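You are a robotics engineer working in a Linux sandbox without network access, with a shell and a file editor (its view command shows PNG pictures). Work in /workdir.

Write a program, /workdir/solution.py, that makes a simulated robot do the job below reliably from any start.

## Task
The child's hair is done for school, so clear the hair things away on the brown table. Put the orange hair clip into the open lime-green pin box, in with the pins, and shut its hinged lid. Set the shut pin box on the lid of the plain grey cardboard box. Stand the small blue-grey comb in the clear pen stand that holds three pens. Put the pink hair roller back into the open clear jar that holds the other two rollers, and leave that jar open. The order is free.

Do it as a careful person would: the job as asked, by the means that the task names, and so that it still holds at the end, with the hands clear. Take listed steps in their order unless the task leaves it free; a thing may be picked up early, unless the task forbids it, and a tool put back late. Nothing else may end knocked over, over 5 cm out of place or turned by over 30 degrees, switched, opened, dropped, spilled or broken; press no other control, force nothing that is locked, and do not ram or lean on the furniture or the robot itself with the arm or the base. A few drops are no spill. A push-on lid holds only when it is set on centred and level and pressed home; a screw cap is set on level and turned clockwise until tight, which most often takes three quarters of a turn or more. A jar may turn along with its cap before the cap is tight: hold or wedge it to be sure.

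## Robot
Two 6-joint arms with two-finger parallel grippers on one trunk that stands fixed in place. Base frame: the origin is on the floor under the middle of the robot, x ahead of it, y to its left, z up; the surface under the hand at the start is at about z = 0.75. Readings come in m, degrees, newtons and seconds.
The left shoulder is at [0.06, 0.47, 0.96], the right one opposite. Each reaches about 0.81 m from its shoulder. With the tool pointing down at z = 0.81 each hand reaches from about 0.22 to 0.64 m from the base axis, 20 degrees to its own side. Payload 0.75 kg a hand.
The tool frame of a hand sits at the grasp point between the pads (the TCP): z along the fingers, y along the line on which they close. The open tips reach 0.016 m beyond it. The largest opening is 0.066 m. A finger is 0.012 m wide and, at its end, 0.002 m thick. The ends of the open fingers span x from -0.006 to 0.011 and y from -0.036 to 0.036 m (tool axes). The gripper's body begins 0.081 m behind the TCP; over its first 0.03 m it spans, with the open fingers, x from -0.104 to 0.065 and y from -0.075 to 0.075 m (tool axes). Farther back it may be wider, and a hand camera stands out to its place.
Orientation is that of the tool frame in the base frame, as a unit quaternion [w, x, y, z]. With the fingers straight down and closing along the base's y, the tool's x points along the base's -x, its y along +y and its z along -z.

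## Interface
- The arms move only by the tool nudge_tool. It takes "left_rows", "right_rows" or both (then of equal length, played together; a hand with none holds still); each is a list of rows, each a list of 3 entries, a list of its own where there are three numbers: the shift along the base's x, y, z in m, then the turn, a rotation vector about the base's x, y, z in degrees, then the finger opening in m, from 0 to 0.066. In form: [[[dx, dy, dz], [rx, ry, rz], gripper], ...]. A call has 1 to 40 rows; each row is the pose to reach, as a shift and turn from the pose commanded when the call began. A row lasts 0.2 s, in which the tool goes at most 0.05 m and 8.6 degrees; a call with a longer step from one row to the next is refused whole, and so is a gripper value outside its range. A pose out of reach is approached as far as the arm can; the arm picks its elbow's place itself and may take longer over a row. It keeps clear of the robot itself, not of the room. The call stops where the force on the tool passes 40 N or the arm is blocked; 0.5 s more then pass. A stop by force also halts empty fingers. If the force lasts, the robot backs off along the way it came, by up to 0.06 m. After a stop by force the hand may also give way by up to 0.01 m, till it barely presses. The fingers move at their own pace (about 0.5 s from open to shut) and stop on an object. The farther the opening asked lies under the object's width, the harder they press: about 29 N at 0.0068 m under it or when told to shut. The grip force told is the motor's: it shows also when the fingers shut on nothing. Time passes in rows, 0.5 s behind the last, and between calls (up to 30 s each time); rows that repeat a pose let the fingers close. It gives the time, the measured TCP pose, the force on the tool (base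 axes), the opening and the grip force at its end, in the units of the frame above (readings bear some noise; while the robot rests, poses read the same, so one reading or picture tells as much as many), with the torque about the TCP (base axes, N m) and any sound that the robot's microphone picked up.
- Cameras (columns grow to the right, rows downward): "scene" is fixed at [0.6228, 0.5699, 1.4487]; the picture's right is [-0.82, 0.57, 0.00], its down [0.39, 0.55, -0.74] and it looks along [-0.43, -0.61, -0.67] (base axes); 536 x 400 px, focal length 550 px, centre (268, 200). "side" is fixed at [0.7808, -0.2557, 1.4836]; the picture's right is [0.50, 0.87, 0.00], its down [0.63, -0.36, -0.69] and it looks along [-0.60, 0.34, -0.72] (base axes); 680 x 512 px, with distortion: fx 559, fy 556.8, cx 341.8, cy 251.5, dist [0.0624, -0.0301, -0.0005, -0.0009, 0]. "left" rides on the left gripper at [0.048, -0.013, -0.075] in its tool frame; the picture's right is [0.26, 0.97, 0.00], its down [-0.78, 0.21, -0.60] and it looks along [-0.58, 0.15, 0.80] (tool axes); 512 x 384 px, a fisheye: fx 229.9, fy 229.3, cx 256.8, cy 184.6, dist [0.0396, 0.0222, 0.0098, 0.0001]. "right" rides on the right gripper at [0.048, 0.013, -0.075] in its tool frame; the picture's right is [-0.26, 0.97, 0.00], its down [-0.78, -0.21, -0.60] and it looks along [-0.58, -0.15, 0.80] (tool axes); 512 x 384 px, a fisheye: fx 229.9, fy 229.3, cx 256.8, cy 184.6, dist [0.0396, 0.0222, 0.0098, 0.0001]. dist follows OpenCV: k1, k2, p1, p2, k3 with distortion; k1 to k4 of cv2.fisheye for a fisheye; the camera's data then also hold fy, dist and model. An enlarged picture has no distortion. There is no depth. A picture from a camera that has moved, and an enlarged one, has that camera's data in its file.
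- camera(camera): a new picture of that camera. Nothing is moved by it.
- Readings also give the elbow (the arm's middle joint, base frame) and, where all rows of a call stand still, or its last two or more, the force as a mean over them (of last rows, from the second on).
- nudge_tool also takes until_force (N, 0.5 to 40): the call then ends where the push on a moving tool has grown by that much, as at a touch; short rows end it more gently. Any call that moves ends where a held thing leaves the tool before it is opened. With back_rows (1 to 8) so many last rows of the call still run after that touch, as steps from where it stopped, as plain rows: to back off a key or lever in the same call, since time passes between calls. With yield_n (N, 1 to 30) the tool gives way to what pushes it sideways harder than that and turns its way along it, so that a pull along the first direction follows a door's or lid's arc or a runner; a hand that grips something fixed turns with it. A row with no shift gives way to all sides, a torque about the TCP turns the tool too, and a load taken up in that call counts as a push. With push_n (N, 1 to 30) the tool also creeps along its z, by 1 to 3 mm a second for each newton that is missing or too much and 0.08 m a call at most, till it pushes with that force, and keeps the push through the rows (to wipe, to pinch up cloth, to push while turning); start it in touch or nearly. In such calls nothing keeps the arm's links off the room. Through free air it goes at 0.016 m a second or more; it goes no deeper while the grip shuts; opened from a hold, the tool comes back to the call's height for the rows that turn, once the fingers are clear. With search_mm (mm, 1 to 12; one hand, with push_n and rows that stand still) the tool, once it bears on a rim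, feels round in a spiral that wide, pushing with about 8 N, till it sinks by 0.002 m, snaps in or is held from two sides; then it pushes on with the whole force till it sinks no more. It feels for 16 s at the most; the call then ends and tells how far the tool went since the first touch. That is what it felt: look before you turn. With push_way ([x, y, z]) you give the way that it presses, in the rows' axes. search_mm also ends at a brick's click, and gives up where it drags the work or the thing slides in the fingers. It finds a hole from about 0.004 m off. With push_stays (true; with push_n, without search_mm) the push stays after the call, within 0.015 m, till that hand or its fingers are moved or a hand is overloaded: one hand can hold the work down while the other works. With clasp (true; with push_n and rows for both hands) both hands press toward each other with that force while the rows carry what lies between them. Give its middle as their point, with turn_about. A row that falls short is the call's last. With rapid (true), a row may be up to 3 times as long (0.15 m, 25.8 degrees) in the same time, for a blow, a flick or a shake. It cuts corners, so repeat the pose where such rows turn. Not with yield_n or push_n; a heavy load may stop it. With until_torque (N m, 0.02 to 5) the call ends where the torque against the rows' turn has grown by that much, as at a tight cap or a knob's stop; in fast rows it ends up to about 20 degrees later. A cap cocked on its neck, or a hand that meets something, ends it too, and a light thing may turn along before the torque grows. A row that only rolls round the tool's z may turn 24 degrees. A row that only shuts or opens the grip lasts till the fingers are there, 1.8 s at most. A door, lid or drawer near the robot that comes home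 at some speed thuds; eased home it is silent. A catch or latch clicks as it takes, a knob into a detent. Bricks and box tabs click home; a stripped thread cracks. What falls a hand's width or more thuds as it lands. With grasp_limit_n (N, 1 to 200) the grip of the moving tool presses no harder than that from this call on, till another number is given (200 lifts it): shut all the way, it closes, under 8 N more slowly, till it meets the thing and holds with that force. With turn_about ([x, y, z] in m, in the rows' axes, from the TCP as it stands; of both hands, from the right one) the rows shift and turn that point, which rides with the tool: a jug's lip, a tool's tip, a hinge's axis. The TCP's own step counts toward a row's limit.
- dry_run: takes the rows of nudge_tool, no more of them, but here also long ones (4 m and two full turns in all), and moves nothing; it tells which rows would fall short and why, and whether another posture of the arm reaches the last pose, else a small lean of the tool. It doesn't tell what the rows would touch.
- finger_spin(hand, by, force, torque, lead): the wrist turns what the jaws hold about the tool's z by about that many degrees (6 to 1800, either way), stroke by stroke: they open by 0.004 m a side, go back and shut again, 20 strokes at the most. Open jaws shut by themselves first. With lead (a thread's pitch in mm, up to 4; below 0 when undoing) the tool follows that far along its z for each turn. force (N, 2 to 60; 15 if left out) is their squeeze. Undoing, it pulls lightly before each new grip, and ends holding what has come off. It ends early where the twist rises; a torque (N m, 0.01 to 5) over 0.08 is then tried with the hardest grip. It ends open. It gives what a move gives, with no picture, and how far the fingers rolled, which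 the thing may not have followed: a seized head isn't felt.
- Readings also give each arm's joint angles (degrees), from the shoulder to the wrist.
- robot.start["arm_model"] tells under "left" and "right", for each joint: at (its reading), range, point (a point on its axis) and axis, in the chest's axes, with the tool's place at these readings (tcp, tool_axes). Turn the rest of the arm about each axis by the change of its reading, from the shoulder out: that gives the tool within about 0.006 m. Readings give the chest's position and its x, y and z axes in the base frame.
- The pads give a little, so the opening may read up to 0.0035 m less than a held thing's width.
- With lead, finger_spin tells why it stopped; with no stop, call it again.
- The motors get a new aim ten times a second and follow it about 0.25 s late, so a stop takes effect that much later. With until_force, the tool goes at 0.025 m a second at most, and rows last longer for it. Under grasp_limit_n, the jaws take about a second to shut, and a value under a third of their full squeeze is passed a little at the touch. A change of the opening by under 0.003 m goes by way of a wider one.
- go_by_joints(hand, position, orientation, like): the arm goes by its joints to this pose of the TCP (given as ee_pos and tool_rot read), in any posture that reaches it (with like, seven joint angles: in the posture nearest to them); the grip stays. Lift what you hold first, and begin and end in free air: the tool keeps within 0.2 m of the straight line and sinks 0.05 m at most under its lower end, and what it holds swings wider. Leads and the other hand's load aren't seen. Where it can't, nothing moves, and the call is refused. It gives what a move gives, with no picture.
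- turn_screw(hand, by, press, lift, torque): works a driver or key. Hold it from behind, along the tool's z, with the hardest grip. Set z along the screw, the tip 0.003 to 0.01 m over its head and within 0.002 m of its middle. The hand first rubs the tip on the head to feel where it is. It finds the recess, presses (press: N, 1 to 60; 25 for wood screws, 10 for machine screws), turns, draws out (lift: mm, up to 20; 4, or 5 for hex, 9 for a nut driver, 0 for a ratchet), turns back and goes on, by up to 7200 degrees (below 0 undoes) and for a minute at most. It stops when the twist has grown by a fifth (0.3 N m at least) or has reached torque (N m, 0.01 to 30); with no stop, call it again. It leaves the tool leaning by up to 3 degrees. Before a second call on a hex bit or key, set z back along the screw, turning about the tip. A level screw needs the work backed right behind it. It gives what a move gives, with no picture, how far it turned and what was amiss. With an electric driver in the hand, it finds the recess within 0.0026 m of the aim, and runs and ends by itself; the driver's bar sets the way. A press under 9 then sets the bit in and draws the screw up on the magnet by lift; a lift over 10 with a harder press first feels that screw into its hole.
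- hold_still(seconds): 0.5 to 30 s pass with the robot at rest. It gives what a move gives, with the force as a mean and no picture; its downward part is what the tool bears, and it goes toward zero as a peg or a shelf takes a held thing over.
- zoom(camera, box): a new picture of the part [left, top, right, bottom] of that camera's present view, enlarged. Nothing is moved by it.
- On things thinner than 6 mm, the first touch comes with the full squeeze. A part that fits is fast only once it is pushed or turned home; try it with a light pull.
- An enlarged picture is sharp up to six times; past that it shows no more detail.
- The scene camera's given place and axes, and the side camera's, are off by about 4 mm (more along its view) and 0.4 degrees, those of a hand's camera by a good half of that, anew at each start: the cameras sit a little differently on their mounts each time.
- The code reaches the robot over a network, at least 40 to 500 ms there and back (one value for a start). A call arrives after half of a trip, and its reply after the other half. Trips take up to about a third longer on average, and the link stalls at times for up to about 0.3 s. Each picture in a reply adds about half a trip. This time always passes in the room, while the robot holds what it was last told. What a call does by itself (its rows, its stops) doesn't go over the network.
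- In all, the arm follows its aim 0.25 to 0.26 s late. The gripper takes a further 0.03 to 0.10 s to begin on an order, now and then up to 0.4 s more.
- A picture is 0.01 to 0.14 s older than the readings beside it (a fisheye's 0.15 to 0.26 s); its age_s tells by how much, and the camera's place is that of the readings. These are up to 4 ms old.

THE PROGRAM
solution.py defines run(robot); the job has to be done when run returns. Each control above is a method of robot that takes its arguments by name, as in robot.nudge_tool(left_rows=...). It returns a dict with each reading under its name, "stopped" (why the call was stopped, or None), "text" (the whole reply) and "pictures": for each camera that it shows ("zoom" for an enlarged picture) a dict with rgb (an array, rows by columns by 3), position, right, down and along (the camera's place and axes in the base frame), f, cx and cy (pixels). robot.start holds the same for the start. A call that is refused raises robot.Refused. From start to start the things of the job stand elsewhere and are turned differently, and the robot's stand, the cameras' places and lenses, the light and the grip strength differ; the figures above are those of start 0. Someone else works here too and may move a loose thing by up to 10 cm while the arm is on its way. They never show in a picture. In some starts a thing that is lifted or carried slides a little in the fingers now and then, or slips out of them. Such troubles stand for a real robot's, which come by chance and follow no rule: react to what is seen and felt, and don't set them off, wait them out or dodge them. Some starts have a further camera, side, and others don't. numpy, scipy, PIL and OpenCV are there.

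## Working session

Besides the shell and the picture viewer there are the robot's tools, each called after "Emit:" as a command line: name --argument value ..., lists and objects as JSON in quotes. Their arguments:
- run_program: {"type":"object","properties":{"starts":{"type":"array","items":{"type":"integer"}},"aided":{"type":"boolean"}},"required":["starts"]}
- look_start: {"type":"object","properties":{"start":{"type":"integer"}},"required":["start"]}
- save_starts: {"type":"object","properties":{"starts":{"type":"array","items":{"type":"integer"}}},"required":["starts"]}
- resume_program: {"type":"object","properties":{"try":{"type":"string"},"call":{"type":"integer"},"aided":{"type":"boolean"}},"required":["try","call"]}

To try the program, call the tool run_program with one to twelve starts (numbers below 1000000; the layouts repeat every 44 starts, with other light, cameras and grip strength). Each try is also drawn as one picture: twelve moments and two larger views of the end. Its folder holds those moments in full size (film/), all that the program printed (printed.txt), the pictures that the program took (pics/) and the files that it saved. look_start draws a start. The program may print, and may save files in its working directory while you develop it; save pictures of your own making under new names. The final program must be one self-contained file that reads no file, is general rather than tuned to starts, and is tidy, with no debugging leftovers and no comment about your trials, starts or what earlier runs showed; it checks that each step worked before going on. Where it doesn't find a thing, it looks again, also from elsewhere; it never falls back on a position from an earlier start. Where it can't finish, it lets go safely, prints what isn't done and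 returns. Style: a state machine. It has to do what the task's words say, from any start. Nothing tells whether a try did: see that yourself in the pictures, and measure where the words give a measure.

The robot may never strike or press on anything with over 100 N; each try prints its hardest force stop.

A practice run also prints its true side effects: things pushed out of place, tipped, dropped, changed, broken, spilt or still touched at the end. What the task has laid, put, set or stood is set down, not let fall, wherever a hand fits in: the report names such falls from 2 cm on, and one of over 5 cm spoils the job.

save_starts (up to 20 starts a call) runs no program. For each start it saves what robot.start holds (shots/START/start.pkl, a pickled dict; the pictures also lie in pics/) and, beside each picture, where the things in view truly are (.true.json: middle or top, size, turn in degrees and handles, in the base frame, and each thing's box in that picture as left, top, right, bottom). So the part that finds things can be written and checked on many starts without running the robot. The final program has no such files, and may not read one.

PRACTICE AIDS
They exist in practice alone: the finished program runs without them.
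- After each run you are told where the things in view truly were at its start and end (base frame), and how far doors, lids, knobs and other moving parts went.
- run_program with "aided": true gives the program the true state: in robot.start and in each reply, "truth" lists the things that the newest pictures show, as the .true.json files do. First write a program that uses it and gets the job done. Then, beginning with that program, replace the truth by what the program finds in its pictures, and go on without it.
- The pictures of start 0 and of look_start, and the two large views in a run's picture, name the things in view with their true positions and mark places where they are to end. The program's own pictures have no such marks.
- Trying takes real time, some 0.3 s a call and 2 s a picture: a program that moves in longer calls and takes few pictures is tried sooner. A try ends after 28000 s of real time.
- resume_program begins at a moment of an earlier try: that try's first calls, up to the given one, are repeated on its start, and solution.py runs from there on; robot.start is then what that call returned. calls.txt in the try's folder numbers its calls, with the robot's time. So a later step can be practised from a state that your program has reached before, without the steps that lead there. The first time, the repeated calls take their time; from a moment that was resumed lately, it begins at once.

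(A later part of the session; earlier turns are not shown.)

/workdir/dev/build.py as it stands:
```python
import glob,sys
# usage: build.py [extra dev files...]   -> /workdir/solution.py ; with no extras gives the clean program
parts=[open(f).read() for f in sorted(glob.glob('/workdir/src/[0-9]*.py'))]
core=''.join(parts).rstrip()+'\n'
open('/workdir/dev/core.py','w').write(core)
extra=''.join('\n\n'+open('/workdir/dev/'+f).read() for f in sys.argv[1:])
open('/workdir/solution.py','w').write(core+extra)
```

```bash
cd /workdir; sed -n 1,280p src/80_job.py
```

```text
# ---------------------------------------------------------------- the job

# Each step with the step that must be done before it, and its words.
STEPS = {"roller": (None, "put the roller into the jar"), "comb": (None, "stand the comb in the pen stand"),
         "clip": (None, "put the clip into the pin box"), "lid": ("clip", "shut the pin box"),
         "pin box": ("lid", "set the pin box on the grey box")}

# Where the left hand looks over the table from, as x, y and heading, in turn for each survey; the right one mirrors it.
LOOKOUTS = ([(0.28, 0.08, -15), (0.51, 0.28, -90), (0.4, 0.24, -105)],
            [(0.4, 0.12, -45), (0.48, 0.2, -90), (0.28, 0.28, -105)])
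PARKED = (0.28, 0.47, 0)
# The costs up to which a plan is easy and from which it is hard.
EASY, HARD = 8.0, 14.0
MOST_TRIES, MOST_TROUBLES, MOST_SEARCHES = 14, 16, 6
# An open lid swings back by this factor, and no harm done, if a finger brushes it.
LID_GIVE = 1.08

# What is in the hand: the opening that holds it, and where in the hand its model fits the pictures.
Held = namedtuple("Held", "opening look")


def lookout(arm, x, y, heading):
    side = np.sign(arm.shoulder[1])
    return Pose([x, side * y, 1.0], turn(2, side * heading * RAD) @ DOWNWARD)


class Job:
    """The state machine: each state is a method that gives the next state."""

    def __init__(self, robot):
        self.robot, self.scene = robot, Scene()
        self.arms = [Arm(robot, name) for name in ("left", "right")]
        self.done, self.tries = set(), Counter()
        self.step = self.name = self.holder = self.plan = self.held = None
        self.start_afresh()
        self.scene.table.add(self.fixed_view(robot.start["pictures"]["scene"]))

    # Looking.

    def start_afresh(self):
        """Goes by the cameras' and arms' readings alone, with an empty map of the table."""
        self.eye = View(self.robot.start["pictures"]["scene"]).pose
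        self.calibrated, self.scene.table = False, TableMap()
        for arm in self.arms:
            arm.errors, arm.error_cov = arm.first_guess

    def picture(self, camera):
        return self.robot.camera(camera=camera)["pictures"][camera]

    def fixed_view(self, picture):
        view = View(picture).at(self.eye)
        for arm in self.arms:
            arm.hide_in(view)
        self.hide_load(view)
        return view

    def hide_load(self, view):
        if self.held:
            view.hide(self.arm.pose.apply((self.load()[:, None] + grid(*[[-0.002, 0.002]] * 3)).reshape(-1, 3)))

    def look(self):
        view = View(self.picture(self.arm.name))
        view.located = self.arm.locate(view, self.scene.table)
        return view

    def tour(self, spots):
        """Looks down on the table from these spots and adds the pictures that match to its map; gives those."""
        self.arm.open()
        views = []
        for spot in spots:
            self.travel(lookout(self.arm, *spot))
            view = self.look()
            if view.located:
                self.scene.table.add(view)
                views.append(view)
        if not views or not self.arm.is_plausible():
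            self.start_afresh()
            raise Trouble(f"the {self.arm.name} hand's pictures don't match the table")
        return views

    def calibrate(self, overview, tours):
        """Fits all pictures at once to each other and to their cameras' readings, which makes the map true to scale."""
        views, along = [overview, *itertools.chain(*tours.values())], np.r_[overview.pose.R[:, 2], 0, 0, 0]
        expected, spreads = [overview.pose], [pose_spread(0.004, 0.4) + 0.005 ** 2 * np.outer(along, along)]
        guesses = {arm: arm.unlearn(own) for arm, own in tours.items()}
        for arm, (poses, H, noise) in guesses.items():
            expected += poses
            spreads.append(H @ arm.error_cov @ H.T + noise)
        self.scene.table.adjust(views, expected, block_diag(*spreads))
        for arm, (poses, H, noise) in guesses.items():
            miss = np.concatenate([pose.step_to(view.pose) for pose, view in zip(poses, tours[arm])])
            arm.errors, arm.error_cov = kalman(arm.errors, arm.error_cov, H, miss, noise)
        if not all(arm.is_plausible() for arm in self.arms):
            self.start_afresh()
            raise Trouble("the pictures of the table don't fit together")
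        self.eye, self.calibrated, self.scene.table = overview.pose, True, TableMap()
        for view in views:
            self.scene.table.add(view)

    def inspect(self, name):
        """Close views of a thing from two sides."""
        target = self.scene.pose(name).p * [1, 1, 0] + self.scene.body(name)[:, 2].max() * UP
        points, headings = self.scene.points(), (-60 * RAD, 60 * RAD)
        choices = {arm: [vantage(arm, target, 0.075, heading, points) for heading in headings] for arm in self.arms}
        self.use(min(self.arms, key=lambda arm: sum(c for c, _ in choices[arm]) - 0.5 * (arm is self.arm)))
        views = []
        for cost, hand in sorted(choices[self.arm], key=lambda c: norm(self.arm.joints_for(c[1]) - self.arm.q)):
            if np.isfinite(cost):
                self.travel(hand)
                self.arm.open()
                views.append(self.look())
        if not views:
            raise Trouble(f"no hand can look at the {name}")
        return views

    def peek(self, name, view):
        """Steps aside to where the fingers and their load hide least of the thing, and looks from there."""
        arm, body = self.arm, self.scene.body(name)[None]
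        shifts = grid(*[np.arange(-0.09, 0.1, 0.03)] * 2, [0.01, 0.04])
        hands = arm.pose.shifted(shifts)
        shown = np.array([view.at(hand @ arm.lens_pose()).sample(view.cue(View.shown), body).mean() for hand in hands])
        joints = arm.joints_for(hands)
        able = (arm.slack(joints) > 0) & (clearance(hands, arm.opening, self.load(), self.obstacles()) > 0.015)
        if able.any():
            self.travel(hands[np.where(able, shown - 1.5 * norm(shifts) - 0.2 * strain(joints), -np.inf).argmax()])
        view = self.look()
        self.hide_load(view)
        return view

    def has_moved(self, name, view):
        """Finds a thing again in this view, with the scene camera's help if need be; tells whether it was moved."""
        before = self.scene.pose(name)
        if not (self.scene.follow(name, [view])
                or self.scene.follow(name, [view, self.fixed_view(self.picture("scene"))])):
            raise Trouble(f"the {name} is no longer where it was")
        step = before.step_to(self.scene.pose(name))
        return norm(step[:3]) > 0.005 or norm(step[3:]) > 6 * RAD

    def sight_load(self, view, spread):
        """Where in the hand the picture shows the load, if it may have slid by so much between the pads."""
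        hand = self.arm.pose
        thing = hand @ self.held.look
        shape = shape_of(self.name, thing)
        modes = pivoting(thing, hand, [0.002, 0.0004, 0.002], [1, 4 if shape.solids else 1, 1]) * spread
        seen = fit([view], shape, thing, modes, self.scene.things[self.name].angle)
        return seen._replace(pose=hand.inv() @ seen.pose)

    def check_hold(self, view):
        """Makes sure that the thing is still held, notes how it sits, and tells whether that is as before."""
        if abs(self.arm.opening - self.held.opening) > 0.004 or self.arm.opening < 0.001:
            raise Trouble(f"the {self.name} has slipped")
        steady, *slid = (self.sight_load(view, spread) for spread in (0.15, 1, 3))
        seen = best_of(slid)
        if seen.quality < max(1.3 * steady.quality, steady.quality + 0.08, CONVINCING[self.name]):
            return True
        self.plan = self.plan._replace(grasp=self.plan.grasp @ self.held.look @ seen.pose.inv())
        self.held = self.held._replace(look=seen.pose)
        return False

    # Moving.

    def load(self):
        """Points on what the hand carries, in its frame."""
        if not self.held:
            return np.zeros((1, 3))
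        return self.plan.grasp.inv().apply(SHAPES[self.name].body(self.scene.things[self.name].angle)[::3])

    def obstacles(self):
        return self.scene.points(self.name if self.held else None)

    def travel(self, hand):
        terms = self.arm, hand, self.load(), self.obstacles()
        path = low_route(*terms, self.scene.table) if self.held else None
        self.arm.follow(route(*terms, CARRYING_PACE if self.held else PACE) if path is None else path)

    def park(self):
        if norm(self.arm.pose.p - lookout(self.arm, *PARKED).p) > 0.04:
            self.travel(lookout(self.arm, *PARKED))

    def use(self, arm):
        if arm is not self.arm:
            self.park()
            self.arm = arm

    def lower(self, hand, rise, until_touch=False):
        """Comes in along the rise in ever shorter moves, and backs out if something is in the way."""
        distance = (self.arm.pose.p - hand.p) @ unit(rise)
        for left in (0.08, 0.06, 0.04, 0.024, 0.012, 0.004, 0)[:-1 if until_touch else None]:
            if left < distance - 0.007:
                goal = hand.shifted(left * unit(rise))
                self.arm.move(goal, 0.006)
                if (self.arm.pose.p - goal.p) @ unit(rise) > 0.008:
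                    self.arm.move(hand.shifted(rise))
                    raise Trouble("something is in the hand's way")
        if until_touch and not self.arm.touch_down(hand.shifted(0.004 * UP), 0.022):
            raise Trouble("nothing is felt under the hand")
        if not until_touch and self.arm.pose.p[2] > hand.p[2] + 0.0025:
            self.arm.move(hand, touching=True)

    def pass_rim(self):
        """Takes the roller past the jar's rim nearer the middle, and only then over to its spot."""
        inwards = 0.6 * (self.scene.pose("jar").p - self.plan.place.p) * [1, 1, 0]
        self.arm.move(self.above_place().shifted(inwards))
        self.arm.move(self.above_place().shifted(inwards - 0.028 * UP), 0.006)
        self.arm.move(self.above_place().shifted(-0.035 * UP), 0.004, within=0.0015)

    def let_go(self, play, rise):
        """Opens the fingers by the play and draws back along the rise."""
        self.arm.ease()
        pose = self.arm.pose @ self.plan.grasp.inv()
        if not self.holder:
            pose = standing(*pose.apply(SHAPES[self.name].solids[0]).mean(0)[:2], self.plan.place.yaw)
        self.scene.things[self.name] = self.scene.things[self.name]._replace(pose=pose)
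        width, self.held = self.held.opening, None
        self.arm.release(width + 0.001 + play, unit(rise))
        self.arm.move(self.arm.pose.shifted(0.5 * rise), 0.004)
        self.arm.move(self.arm.pose.shifted(0.6 * rise))

    # Planning.

    def places(self, name):
        pose, points = self.scene.pose(HOLDERS[name]), self.scene.points(name)
        if name == "roller":
            return places_in_jar(pose, points)
        if name == "comb":
            return places_in_stand(pose, points)
        if name == "clip":
            return places_in_box(pose, self.scene.pose(name), points)
        return places_on_grey_box(pose)

    def stopovers(self, name, arms, hands, costs):
        """Places on the table that these hand poses reach, the cheaper the easier it is to go on from there."""
        poses, own = self.scene.free_spots(name)
        own = own + 2 * norm(poses.p - self.scene.pose(name).p)
        onward, points = grasps_of(name, Sighting(standing(0, 0), 0.0, 1.0)), self.scene.points(name)
        placing = [placing_costs(arm, onward, self.places(name), points).min(1) for arm in self.arms]
        ahead = cost_by_pose(self.arms, onward.hands, onward.costs + np.array(placing), poses)
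        turns = ROLLER_TURNS if name == "roller" else Pose()[None]
        reach = np.min([cost_by_pose(arms, hands, costs, poses @ either_way_up) for either_way_up in turns[:2]], 0)
        best = np.argsort(own + np.minimum(ahead, 20) + reach)[:24]
        ahead = [min((picking_costs(arm, onward, poses[i], points) + cost).min()
                     for arm, cost in zip(self.arms, placing)) for i in best]
        if self.scene.could_spill(name):
            ahead = np.add(ahead, [self.plan_lid(poses[i]).cost + self.hindrance(poses[i]) for i in best])
        return varied(poses[best].shifted(0.0005 * UP), own[best] + np.minimum(ahead, 100), RISE, 0.009, turns)

    def plan_carrying(self, name, direct=True):
        """The best way to carry a thing, and its holder if it goes straight there and not over the table first."""
        pose, others = self.scene.pose(name), self.scene.points(name)
        grasps, around = grasps_of(name, self.scene.things[name]), np.vstack([others, self.scene.body(name, LID_GIVE)])
        terms = around, others, self.scene.could_spill(name)
        plan = best_plan(self.arms, grasps, pose, self.places(name), *terms) if direct else NO_PLAN
        if plan.cost > EASY:
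            picking = [picking_costs(arm, grasps, pose, around) for arm in self.arms]
            stop = best_plan(self.arms, grasps, pose, self.stopovers(name, self.arms, grasps.hands, picking), *terms)
            if stop.cost + 3 < min(plan.cost, 100):
                return stop._replace(cost=stop.cost + 3), None
            if np.isinf(picking).all() and name != "roller" and not self.scene.could_spill(name):
                shifts = grid(*[np.arange(-0.08, 0.081, 0.02)] * 2, [0])
                shifts = shifts[self.scene.table.covers((pose.p + shifts)[:, :2], 0.04)]
                drag = plan_dragging(self.arms, name, self.scene.things[name], shifts, others)
                return drag._replace(cost=drag.cost + HARD), None
        return plan, HOLDERS[name]

    def plan_lid(self, pose):
        box = self.scene.things["pin box"]._replace(pose=pose)
        return plan_shutting(self.arms, box, self.scene.points("pin box", "clip"))

    def least_picking_cost(self, name, seen, points):
        return min(picking_costs(arm, grasps_of(name, seen), seen.pose, points).min() for arm in self.arms)

    def hindrance(self, box):
        """How much harder the clip is to take with the open pin box at this pose."""
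        if "clip" not in self.scene.things:
            return 0.0
        clip, others = self.scene.things["clip"], self.scene.points("pin box", "clip")
        crowded = np.vstack([others, box.apply(SHAPES["pin box"].body(self.scene.things["pin box"].angle))])
```

```bash
cd /workdir; sed -n 280,560p src/80_job.py
```

```text
        crowded = np.vstack([others, box.apply(SHAPES["pin box"].body(self.scene.things["pin box"].angle))])
        free, hindered = (min(self.least_picking_cost("clip", clip, points), 100) for points in (others, crowded))
        return hindered - free

    def plan_step(self, step):
        """Gives the thing to handle next for this step, the plan and its holder; the open box is moved only in need."""
        if step in ("roller", "comb", "pin box"):
            return step, *self.plan_carrying(step)
        box, others = self.scene.pose("pin box"), self.scene.points("pin box", "clip", "roller")
        shutting = self.plan_lid(box)
        choice = ("pin box", shutting, None) if step == "lid" else ("clip", *self.plan_carrying("clip"))
        taking = self.least_picking_cost("pin box", Sighting(box, 0.0, 1.0), others)
        hardest = max(choice[1].cost, shutting.cost, taking)
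        bearable = np.inf if self.tries["open box"] else EASY if self.tries[step] > 2 else HARD
        if hardest < bearable or self.tries["open box"] > 2:
            return choice
        nearer = ("pin box", *self.plan_carrying("pin box", direct=False))
        return nearer if nearer[1].cost < hardest + 2 else choice

    def plan_placing(self, inertia=1):
        """Chooses the place anew for the grip as it is, on the table if need be; gives the fingers' play there."""
        arm, grasp, hands = self.arm, self.plan.grasp, self.plan.grasp[None]
        grasps = Grasps(hands, np.zeros(1), None, np.array([self.held.opening + 0.001]))
        while True:
            places = self.places(self.name) if self.holder else self.stopovers(self.name, [arm], hands, [np.zeros(1)])
            joints = arm.joints_for(places.poses @ grasp)
            swing = np.abs(joints - arm.joints_for(self.plan.place @ grasp)).max(-1)
            costs = placing_costs(arm, grasps, places, self.obstacles())[0] + inertia * np.minimum(swing, 1.5)
            if self.scene.could_spill(self.name):
                costs += sway_cost(arm, arm.q, joints, grasp)
            if np.isfinite(costs).any():
                self.plan = self.plan._replace(place=places.poses[costs.argmin()], rise=places.rises[costs.argmin()])
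                return places.play
            if not self.holder:
                raise Trouble(f"there is no place to set the {self.name} down")
            self.holder = None

    def above_place(self):
        return (self.plan.place @ self.plan.grasp).shifted(self.plan.rise)

    # The states.

    def survey(self):
        """Looks over the whole table, from other places each time, and finds the things."""
        scene = self.scene
        self.tries["survey"] += 1
        for self.arm in sorted(self.arms, key=lambda arm: arm is not self.arm):
            self.park()
        overview, tours = self.fixed_view(self.picture("scene")), {}
        scene.table.add(overview)
        for self.arm in self.arms[::-1]:
            tours[self.arm] = self.tour(LOOKOUTS[(self.tries["survey"] - 1) % len(LOOKOUTS)] + [PARKED])
        if not self.calibrated:
            self.calibrate(overview, tours)
        views = [overview, *itertools.chain(*tours.values())]
        for name in CONVINCING:
            if name not in self.done and not (name in scene.things and scene.follow(name, views)):
                scene.contents.pop(name, None)
                scene.find(name, views, may_lie=name == "roller" and (self.tries[name] > 0 or self.tries["survey"] > 2))
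        if "pin box" in scene.things and scene.things["pin box"].angle > AJAR:
            self.done.discard("lid")
        scene.map_clutter(views)
        if "stand" in scene.things and "stand" not in scene.contents:
            scene.study_stand(views)
            close = self.inspect("stand")
            scene.follow("stand", views + close)
            scene.study_stand(views + close)
        if "jar" in scene.things and "roller" not in self.done and scene.study_jar(views) != 2:
            scene.study_jar(self.inspect("jar"))
        for name, holder in HOLDERS.items():
            if self.tries[name] and name not in self.done and holder in scene.things and not scene.is_apart(name, 1.4):
                self.check_stowed(name)
        return self.choose

    def choose(self):
        """Takes the first open step that is easy, or else the least hard."""
        steps = [step for step, (before, _) in STEPS.items()
                 if step not in self.done and before in self.done | {None} and self.tries[step] < MOST_TRIES]
        choices = []
        for step in steps:
            needed = {"pin box"} if step == "lid" else {step, HOLDERS[step]}
            if needed <= set(self.scene.things):
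                choices.append((step, *self.plan_step(step)))
                if choices[-1][2].cost < HARD:
                    break
        choices = [choice for choice in choices if np.isfinite(choice[2].cost)]
        self.tries["search"] = 0 if choices else self.tries["search"] + 1
        if not choices:
            if steps and self.tries["search"] < MOST_SEARCHES:
                raise Trouble("no way is seen to " + " or to ".join(STEPS[step][1] for step in steps))
            return self.finish
        self.step, self.name, self.plan, self.holder = min(choices, key=lambda choice: choice[2].cost)
        self.tries[self.step] += 1
        self.use(self.plan.arm)
        return getattr(self, self.plan.state)

    def pick(self):
        """Comes down on the thing, looking twice on the way, and takes it."""
        arm, name, scene, plan = self.arm, self.name, self.scene, self.plan

        def hand():
            return scene.pose(name) @ plan.grasp

        above = hand().shifted(RISE)
        hovers = above.shifted(np.array([-above.R[:, 2], UP, 0.5 * UP, 0 * UP]) * STAND_OFF)
        joints = arm.joints_for(hovers)
        able = ((arm.slack(joints) > 0) & (np.abs(joints - joints[-1]).max(-1) < 1)
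                & (hand_gap(hovers, FULLY_OPEN, scene.points()) > 0.012))
        arm.grip(FULLY_OPEN if able.any() else plan.opening)
        self.travel(hovers[able.argmax() if able.any() else -1])
        if self.has_moved(name, self.look()):
            return self.choose
        arm.grip(plan.opening)
        arm.move(hand().shifted(RISE + 0.015 * UP))
        arm.move(hand().shifted(RISE), 0.006)
        if self.has_moved(name, self.look()):
            arm.follow(arm.raised(arm.q, 0.03))
            return self.choose
        if name == "pin box":
            arm.move(hand().shifted((TABLE + SHUT_HEIGHT + 0.004 - hand().p[2]) * UP), 0.004, within=0.0012)
        flat = scene.body(name)[:, 2].max() < TABLE + 0.01
        self.lower(hand(), RISE, until_touch=flat)
        if arm.pose.p[2] > hand().p[2] + 0.006:
            raise Trouble(f"the fingers don't get down to the {name}")
        if flat:
            arm.ease()
        width = arm.take()
        if not max(0.6 * plan.width - 0.002, 0.0008) < width < plan.width + 0.005:
            arm.grip(plan.opening)
            raise Trouble(f"the fingers did not close on the {name}")
        view = self.look()
        seen = scene.refit(name, [view], scene.things[name], 0.6)
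        if seen.quality > CONVINCING[name]:
            scene.things[name] = seen
        self.plan = self.plan._replace(grasp=scene.pose(name).inv() @ arm.pose)
        self.held = Held(width, self.plan.grasp.inv())
        self.held = self.held._replace(look=self.sight_load(view, 1).pose)
        self.tries["holding"] = 0
        self.tries["open box"] += scene.could_spill(name)
        arm.move(arm.pose.shifted(RISE), 0.006)
        return self.deliver

    def deliver(self):
        """Carries the thing above its place, looks until all is as planned, lowers it and lets go."""
        arm, scene, grasp, just_seen = self.arm, self.scene, self.plan.grasp, False
        self.check_hold(self.look())
        if not self.tries["holding"] and norm(self.plan.grasp.p - grasp.p) > 0.012:
            return self.set_down
        play = self.plan_placing()
        for inertia in 2 ** np.arange(8):
            if norm(arm.pose.step_to(self.above_place()) * [1, 1, 1, 0.1, 0.1, 0.1]) > 0.02:
                self.travel(self.above_place().shifted(0.012 * UP))
            arm.move(self.above_place(), 0.006)
            view = self.look()
            steady = self.check_hold(view)
            self.hide_load(view)
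            if self.holder and not scene.confirm(self.holder, view) and not just_seen:
                view, steady = self.peek(self.holder, view), False
                just_seen = not self.has_moved(self.holder, view)
                if self.holder == "jar":
                    scene.study_jar([view])
            if self.holder or not steady:
                play = self.plan_placing(inertia)
            if steady and norm(arm.pose.step_to(self.above_place()) * [1, 1, 0.5, 0.05, 0.05, 0.05]) < 0.005:
                break
        else:
            raise Trouble(f"the {self.name} can't be lined up with its place")
        if self.holder == "jar":
            self.pass_rim()
        self.lower(self.plan.place @ self.plan.grasp, self.plan.rise, until_touch=self.holder in (None, "grey box"))
        self.let_go(play, self.plan.rise)
        return self.verify

    def shut(self):
        """Swings the lid over with the closed fingertips, so slowly that the box stays put, and presses it home."""
        arm = self.arm
        arm.open()
        self.travel(self.plan.place.shifted(2 * RISE))
        if self.has_moved("pin box", self.look()):
            return self.choose
        box = self.scene.things["pin box"]
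        sweep = Pose(box.pose.apply(lid_sweep(box.angle)), self.plan.place.R)
        arm.grip(0.002)
        self.lower(sweep[0], 2 * RISE)
        arm.clicked = False
        arm.follow(arm.joints_for(sweep[1:-4]))
        for depth in (-0.002, 0.003, 0.007, 0.012, 0.018):
            if not arm.clicked:
                arm.move(sweep[-1].shifted(-depth * UP), 0.003, touching=True)
        arm.move(sweep[-1].shifted(RISE))
        self.scene.things["pin box"] = box._replace(angle=0.0)
        return self.verify

    def drag(self):
        """Presses lightly on a thing that no grasp reaches, and slides it to where one does."""
        arm, scene, plan = self.arm, self.scene, self.plan
        arm.grip(0.002)
        self.travel((scene.pose(self.name) @ plan.grasp).shifted(plan.rise))
        if self.has_moved(self.name, self.look()):
            return self.choose
        self.lower(scene.pose(self.name) @ plan.grasp, plan.rise, until_touch=True)
        way = np.linspace(0, plan.place.p - scene.pose(self.name).p, 25)
        arm.follow(arm.joints_for(arm.pose.shifted(way - 0.002 * UP)), touching=True)
        arm.move(arm.pose.shifted(plan.rise), 0.006)
        scene.things[self.name] = scene.things[self.name]._replace(pose=plan.place)
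        return self.verify

    def check_stowed(self, name):
        views = self.inspect(HOLDERS[name])
        if name != "pin box":
            self.scene.follow(HOLDERS[name], views)
        if self.scene.is_stowed(name, views):
            self.done.add(name)
            self.scene.stow(name)
        elif name in ("roller", "comb") and not self.scene.is_apart(name):
            self.scene.things.pop(name, None)
        return name in self.done

    def verify(self):
        """Looks whether the thing just handled is as it should be."""
        if self.holder:
            if not self.check_stowed(self.name):
                raise Trouble(f"the {self.name} is not seen in its place")
        elif not self.scene.follow(self.name, self.inspect(self.name)):
            raise Trouble(f"the {self.name} is not where it was left")
        elif self.plan.state == "shut" and self.scene.things["pin box"].angle < AJAR:
            self.scene.latched = self.plan.arm.clicked or self.tries["lid"] > 2
            if self.scene.latched:
                self.scene.things["pin box"] = self.scene.things["pin box"]._replace(angle=0.0)
                self.done.add("lid")
        return self.choose

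    def recover(self):
        """With a load, tries its holder once more and then the table; with none, starts again from a fresh look."""
        self.tries["trouble"] += 1
        if self.held and self.arm.grip(0) < max(0.4 * self.held.opening, 0.001):
            self.held = None
        if not self.held:
            self.arm.follow(self.arm.raised(self.arm.q, 0.04))
            return self.survey if self.tries["trouble"] < MOST_TROUBLES else self.finish
        self.tries["holding"] += 1
        self.held = self.held._replace(opening=self.arm.opening)
        if self.tries["holding"] > 1:
            self.holder = None
        return self.deliver if self.tries["holding"] < 4 else self.set_down

    def set_down(self):
        """Lowers a load that is badly held or has nowhere to go straight down, until it rests on something."""
        try:
            self.arm.touch_down(self.arm.pose, self.arm.pose.p[2] - TABLE + 0.01)
        finally:
            self.let_go(0.009, RISE)
        return self.survey

    def finish(self):
        self.park()


def run(robot):
    job = Job(robot)
    state = job.survey
    while state and job.tries["trouble"] < 2 * MOST_TROUBLES:
        try:
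            state = state()
        except (Trouble, robot.Refused, ValueError, cv2.error) as trouble:
            print(f"Trouble: {trouble}")
            state = job.recover
    for step, (_, words) in STEPS.items():
        if step not in job.done:
            print(f"Not done: {words}")
```

```bash
cd /workdir/dev; cat rep.py; cat x_trace.py x_track.py; python3 rep.py 069_start236 | cut -c1-260
```

```text
import sys,glob,re,numpy as np
def nums(s): return np.array([float(x) for x in re.findall(r'-?\d+\.?\d*',s)])
for a in sys.argv[1:]:
  for d in sorted(glob.glob('/workdir/runs/%s*'%(a if '_' in a else '%03d_'%int(a)))):
    print('#####',d.split('/')[-1]); looks=[]; pend=[]; tb=False
    for l in open(d+'/out.txt'):
        l=l.rstrip(); s=l.strip(); show=False
        if s.startswith('plan '):
            m=re.match(r'plan (.*?) (roller|comb|clip|pin box) -> (.*?) (left|right) (\S+) (.*)',s); t=re.findall(r'tilt (\d+)',m[6])
            pend.append('%s>%s %s%s'%(m[2],m[3].split()[0].replace('None','' if len(t)>1 else 'lid'),m[4][0],m[5])); continue
        if s.startswith('Traceback'): tb=True
        if s.startswith('real'): tb=False
        if tb or s.startswith(('Trouble','>>','!!','Not done','real')) or 'LOST' in s or 'SLID' in s or 'False' in s or 'thud' in s: show=True
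        if s.startswith('lowered'): e=nums(s.split('err')[1]); show=np.abs(e[:2]).max()>2.6 or abs(e[2])>3.5
        if s.startswith('follow') and 'LOST' not in s: e=nums(s.split('[')[1]); show=np.hypot(*e[:2])>4 or e[3]<0.26
        if s.startswith('look'): looks.append(s.split()[1]+('F' if 'False' in s else '')); show=False
        if s.startswith('confirm grey'): show=False
        if s.startswith('>>'):
            e=nums(s[s.index('['):]); show=np.linalg.norm(e[:3])>5.5 or (e[-1]>4 and 'comb' not in s and 'clip' not in s)
        if s.startswith('real'): s+=' looks '+' '.join(looks)
        if s.startswith('track'): continue
        if s.startswith('pin box (') or (s.count('|')>2): show=s.count('|')<6 or min(nums(' '.join(re.findall(r'q(\S+)',s))))<0.2
        if s.startswith('rings'): show=not s.startswith(('rings 2','rings 3'))
        if show and pend: print(' ',' | '.join(pend)); pend=[]
        if show: print('     ',re.sub(r'\s+',' ',s)[:150])
# development only: traces the job
import time as _t
def _tr(cls,name,after):
    f=getattr(cls,name)
    def g(self,*a,**k):
        t0=_t.process_time(); r=f(self,*a,**k); after(self,r,_t.process_time()-t0,*a); return r
    g.__name__=name; setattr(cls,name,g)
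def _pp(P): return (np.array(P.p),np.array(P.R))
def _hd(H): z=H.R[:,2]; return '(%.0f,%.0f,%.0f) tilt %.0f az %.0f cam %s'%(*((H.p-TABLE*UP)*1e3),np.arccos(-z[2])/RAD,np.arctan2(z[1],z[0])/RAD,'up' if H.R[2,0]>0 else 'dn')
JOB=[]; JOBSTATE=['']; VERBOSE=False
for _n in('survey','choose','pick','deliver','shut','drag','verify','recover','set_down','finish'):
    def _mk(n,f):
        def g(self):
            JOB[:]=[self]; JOBSTATE[0]=n; _snap(self,n); print('==',n,self.name,'call',self.robot.n); note('state',name=n,thing=self.name,holder=self.holder)
            if n=='recover' and self.tries['trouble']>=STOP_AT: return None
            r=f(self)
            if n=='choose' and r!=self.finish:
                p=self.plan; print('  plan',self.step,self.name,'->',self.holder,p.arm.name,'%.1f'%p.cost,*([_hd(self.scene.pose(self.name)@p.grasp),'=>',_hd(p.place@p.grasp)] if p.grasp is not None else [_hd(p.place)]))
            if n=='survey': print('  ',' | '.join('%s (%.0f,%.0f) %.0f° q%.2f'%(k,*v.pose.p[:2]*1e3,v.pose.yaw/RAD,v.quality) for k,v in self.scene.things.items())); note('scene',points=np.float32(self.scene.points()))
            return r
        g.__name__=n; return g
    setattr(Job,_n,_mk(_n,getattr(Job,_n)))
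STOP_AT=99
def _look(self,v,dt):
    note('view',name='%s'%self.name,hand=self.arm.name,pose=_pp(v.pose),tool=_pp(self.arm.pose),ok=v.located,hidden=np.packbits(v.hidden),held=self.held and _pp(self.plan.grasp),n=self.robot.n,opening=self.arm.opening,
         things={k:(_pp(s.pose),s.angle) for k,s in self.scene.things.items()})
    if not v.located or max(MATCH)<0.52: print('  look',self.robot.n,v.located,'%.2f'%max(MATCH))
    if VERBOSE or (norm(JUMP[0][:3])>0.003 and self.tries['survey'] and self.name and JOBSTATE[0] in('pick','deliver','shut')): print('  jump #%d'%self.robot.n,JUMP[0][:3]*1e3,JUMP[0][3:]/RAD,'m%.2f'%max(MATCH),'elbow %.0f'%(self.arm.q[2]/RAD))
    MATCH.clear()
MATCH=[]; JUMP=[]
_al=Arm.locate
def _locate(self,view,table):
    q=self.inverse(view.pose @ (TIPS @ self.mount).inv()); b=self.true_pose(q); r=_al(self,view,table); d=b.step_to(self.pose); JUMP[:]=[d,b]; return r
Arm.locate=_locate
_tr(TableMap,'_align',lambda s,r,dt,*a:MATCH.append(r[2]))
_tr(Job,'look',_look)
_ff=Scene.follow
def _follow(self,name,views):
    b=self.things[name]; r=_ff(self,name,views); s=self.things[name]; d=b.pose.step_to(s.pose)
    print('  follow',name,'#%d'%JOB[0].robot.n,'' if r else 'LOST',d[:2]*1e3,'%.1f° q%.2f'%(d[5]/RAD,s.quality),'lid %.1f'%(s.angle/RAD) if name=='pin box' else ''); return r
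Scene.follow=_follow
_ch=Job.check_hold
def _check(self,view):
    look=self.held.look; SL.clear(); r=_ch(self,view)
    d=Pose().step_to(best_of(SL[1:]).pose@look.inv())
    print('  hold #%d'%self.robot.n,'' if r else 'SLID','%.1f'%(self.arm.opening*1e3),'q',*['%.2f'%s.quality for s in SL],d[:3]*1e3,'%.1f°'%(d[4]/RAD)); return r
SL=[]
_tr(Job,'sight_load',lambda s,r,dt,*a:SL.append(r))
_cf=Scene.confirm
def _confirm(self,name,view):
    b=self.things[name]; s=self.refit(name,[view],b); r=_cf(self,name,view); print('  confirm',name,r,(s.pose.p-b.pose.p)[:2]*1e3,'q%.2f'%s.quality); return r
Scene.confirm=_confirm
_tr(Scene,'is_stowed',lambda s,r,dt,n,v:print('  stowed',n,r,*([(s.pose(HOLDERS[n]).inv()@s.pose(n)).p*1e3,'q%.2f'%s.things[n].quality] if n in s.things and n in('clip','pin box') else [])))
_tr(Arm,'touch_down',lambda s,r,dt,h,f:print('  touch #%d'%s.robot.n,r,'z %.1f'%((s.pose.p[2]-TABLE)*1e3),'F',s.push))
Job.check_hold=_check
_tr(Job,'lower',lambda s,r,dt,hand,rise,*a:print('  lowered #%d'%s.robot.n,'err',(s.arm.pose.p-hand.p)*1e3,'%.1f°'%(norm(s.arm.pose.step_to(hand)[3:])/RAD)))
_tr(Job,'plan_placing',lambda s,r,dt,*a:print('  placing',s.holder,_hd(s.plan.place@s.plan.grasp),*(['rel',(s.scene.pose(s.holder).inv()@s.plan.place).p*1e3] if s.holder else []),'%.1fs'%dt))
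_tk=Arm.take
def _take(self):
    n=self.robot.n; r=_tk(self); print('  grip #%d'%self.robot.n,'%.1f'%(r*1e3),'z %.1f'%((self.pose.p[2]-TABLE)*1e3),self.squeeze,'SLID regrip' if self.robot.n>n+3 else ''); return r
Arm.take=_take
_rl=Arm.release
def _release(self,o,w):
    n=self.robot.n; z=self.pose.p[2]; _rl(self,o,w)
    if self.robot.n>n+1: print('  SLID jam #%d-%d'%(n,self.robot.n),'rose %.1f'%((self.pose.p[2]-z)*1e3),'short %.1f'%((self.asked-self.opening)*1e3))
Arm.release=_release
_tr(Scene,'study_jar',lambda s,r,dt,v:print('  rings',r,np.ravel([c.mean(0)[:2]*1e3 for c in np.split(s.contents['jar'],r)]) if r>=2 else ''))

import pickle as _p, os as _os
class _P(_p.Pickler):
    def persistent_id(s,o):
        if isinstance(o,type) and globals().get(o.__name__) is o and o.__name__ not in('Counter',): return o.__name__
        if JOB and o is JOB[0].robot: return 'robot'
        if isinstance(o,Shape): return 'shape:'+[k for k in SHAPES if SHAPES[k] is o][0]
        if JOB and o is JOB[0].scene.table and s.lean: return 'table'
class _U(_p.Unpickler):
    def persistent_load(s,n): return s.given[n] if n in s.given else SHAPES[n[6:]] if n.startswith('shape:') else globals()[n]
def _dump(o,f,lean):
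    with open(f,'wb') as h: p=_P(h); p.lean=lean; p.dump(o)
def _load(f,**given):
    u=_U(open(f,'rb')); u.given=given; return u.load()
def _snap(job,state):
    k=job.tries['survey']
    if not _os.path.exists('table%d.pkl'%k): _dump(job.scene.table,'table%d.pkl'%k,False)
    _dump((job,state,k),'snap%d_%s.pkl'%(job.robot.n,state),True)
RESUME=None
def restore(robot,run,call,state):
    import glob; d='/workdir/runs/'+run
    job,state,k=_load('%s/snap%d_%s.pkl'%(d,call,state),robot=robot,table=None); job.held=getattr(job,'held',None); job.scene.latched=getattr(job.scene,'latched','lid' in job.done); job.scene.table=_load('%s/table%d.pkl'%(d,k)); robot.n=call; JOB[:]=[job]
    return job
def drive(job,state,until=None):
    while state and job.tries['trouble']<2*MOST_TROUBLES:
        try: state=state()
        except (Trouble,job.robot.Refused) as t: print('Trouble:',t); state=job.recover
        if until and until(job,state): break
def true(robot,*names):
    return ' '.join('%s %s'%(t['name'],np.array(t['centre'])*1e3) for t in robot.truth or [] if t['name'] in names)

_lr=low_route
def low_route(*a):
    p=_lr(*a)
    if p is None: print('  SLID no low route')
    return p
##### 069_start236
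  roller>jar l5.3
      SLID jam #53-57 rose 4.1 short 0.1
  comb>stand l3.5 | clip>pin r3.0
      >> #107-108 orange hair clip [ 58. -40. 0.] yaw 165.0 159.0 tilt 0
      follow clip #109 [ 58.4 -39.7] -4.9° q0.49
  clip>pin r3.3 | pin box>lid r1.6 | pin box>grey r4.9
      >> #175-176 pin box [-2. -1. 5.] yaw 109.0 109.0 tilt 11
      >> #176-177 orange hair clip [-16. -2. -5.] yaw 64.0 99.0 tilt 0
      >> #177-178 orange hair clip [3. 5. 0.] yaw 99.0 97.0 tilt 1
      >> #178-179 orange hair clip [-11. -9. 0.] yaw 97.0 110.0 tilt 0
      >> #178-179 pin box [-7. -6. 0.] yaw 109.0 112.0 tilt 0
      Trouble: something is in the hand's way
      follow pin box #198 [-7.1 -1.5] 0.1° q0.38 lid 0.0
      pin box (306,-130) 110° q0.38 | grey box (539,42) 0° q0.53 | jar (398,102) 0° q0.45 | stand (420,231) 0° q0.40
  pin box>grey r4.9
      real 526 s, cpu 66 s, calls 244 looks 80
```

```bash
cd /workdir/runs; sed -n 165,200p 069_start236/calls.txt | cut -c1-220; grep -n "" 069_start236/out.txt | sed -n 1,400p | cut -c1-200 | grep -n -i -B12 -A6 "way"
```

```text
165 368.1 s camera
166 370.2 s nudge_tool
167 374.9 s nudge_tool
168 378.1 s nudge_tool
169 378.2 s camera
170 380.0 s nudge_tool
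171 381.6 s nudge_tool
172 382.7 s nudge_tool
173 382.9 s camera
174 384.9 s nudge_tool
175 386.0 s nudge_tool
176 387.3 s nudge_tool
177 388.4 s nudge_tool
178 389.7 s nudge_tool
179 390.8 s nudge_tool
180 392.3 s nudge_tool
181 397.0 s nudge_tool
182 397.2 s camera
183 401.5 s nudge_tool
184 401.7 s camera
185 405.3 s nudge_tool
186 405.5 s camera
187 409.8 s nudge_tool
188 410.0 s camera
189 415.4 s nudge_tool
190 415.6 s camera
191 420.0 s nudge_tool
192 420.2 s camera
193 423.8 s nudge_tool
194 424.0 s camera
195 428.4 s nudge_tool
196 428.6 s camera
197 433.9 s nudge_tool
198 434.1 s camera
199 437.6 s nudge_tool
200 442.7 s nudge_tool
78-78:  plan pin box pin box -> grey box right 4.9 (318,-148,14) tilt 40 az 109 cam up => (532,22,77) tilt 40 az 75 cam up
79-79:== pick pin box call 165
80-80:  follow pin box #169  [0.8 0.6] 0.7° q0.32 lid 0.0
81-81:  follow pin box #173  [-0.  -0.7] -0.4° q0.30 lid 0.0
82-82:   >> #175-176 orange hair clip [-1. -1.  5.] yaw 63.0 64.0 tilt 11
83-83:   >> #175-176 pin box [-2. -1.  5.] yaw 109.0 109.0 tilt 11
84-84:   >> #176-177 orange hair clip [-16.  -2.  -5.] yaw 64.0 99.0 tilt 0
85-85:   >> #176-177 pin box [-1.  0. -5.] yaw 109.0 111.0 tilt 0
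86-86:   >> #177-178 orange hair clip [3. 5. 0.] yaw 99.0 97.0 tilt 1
87-87:   >> #177-178 pin box [3. 4. 0.] yaw 111.0 109.0 tilt 1
88-88:   >> #178-179 orange hair clip [-11.  -9.   0.] yaw 97.0 110.0 tilt 0
89-89:   >> #178-179 pin box [-7. -6.  0.] yaw 109.0 112.0 tilt 0
90:90:Trouble: something is in the hand's way
91-91:== recover pin box call 179
92-92:== survey pin box call 180
93-93:  follow pin box #198  [-7.1 -1.5] 0.1° q0.38 lid 0.0
94-94:  follow grey box #198  [0.5 0.6] 0.1° q0.53 
95-95:  follow jar #198  [ 0.2 -0.4] 0.0° q0.45 
96-96:  follow stand #198  [-0.2  0.5] -0.2° q0.40 
```

```bash
cd /workdir/dev; python3 build.py; cd ..; awk 'length>120' solution.py; python3 -m pyflakes solution.py 2>&1 | head; grep -n "open(\|pickle\|truth\|print(" solution.py; wc -l solution.py; cp solution.py clean_070.py; cp -r src src_070
```

```text
python3.13: No module named pyflakes
703:    def open(self):
1733:        self.arm.open()
1775:                self.arm.open()
2118:        arm.open()
2207:            print(f"Trouble: {trouble}")
2211:            print(f"Not done: {words}")
2211 solution.py
```

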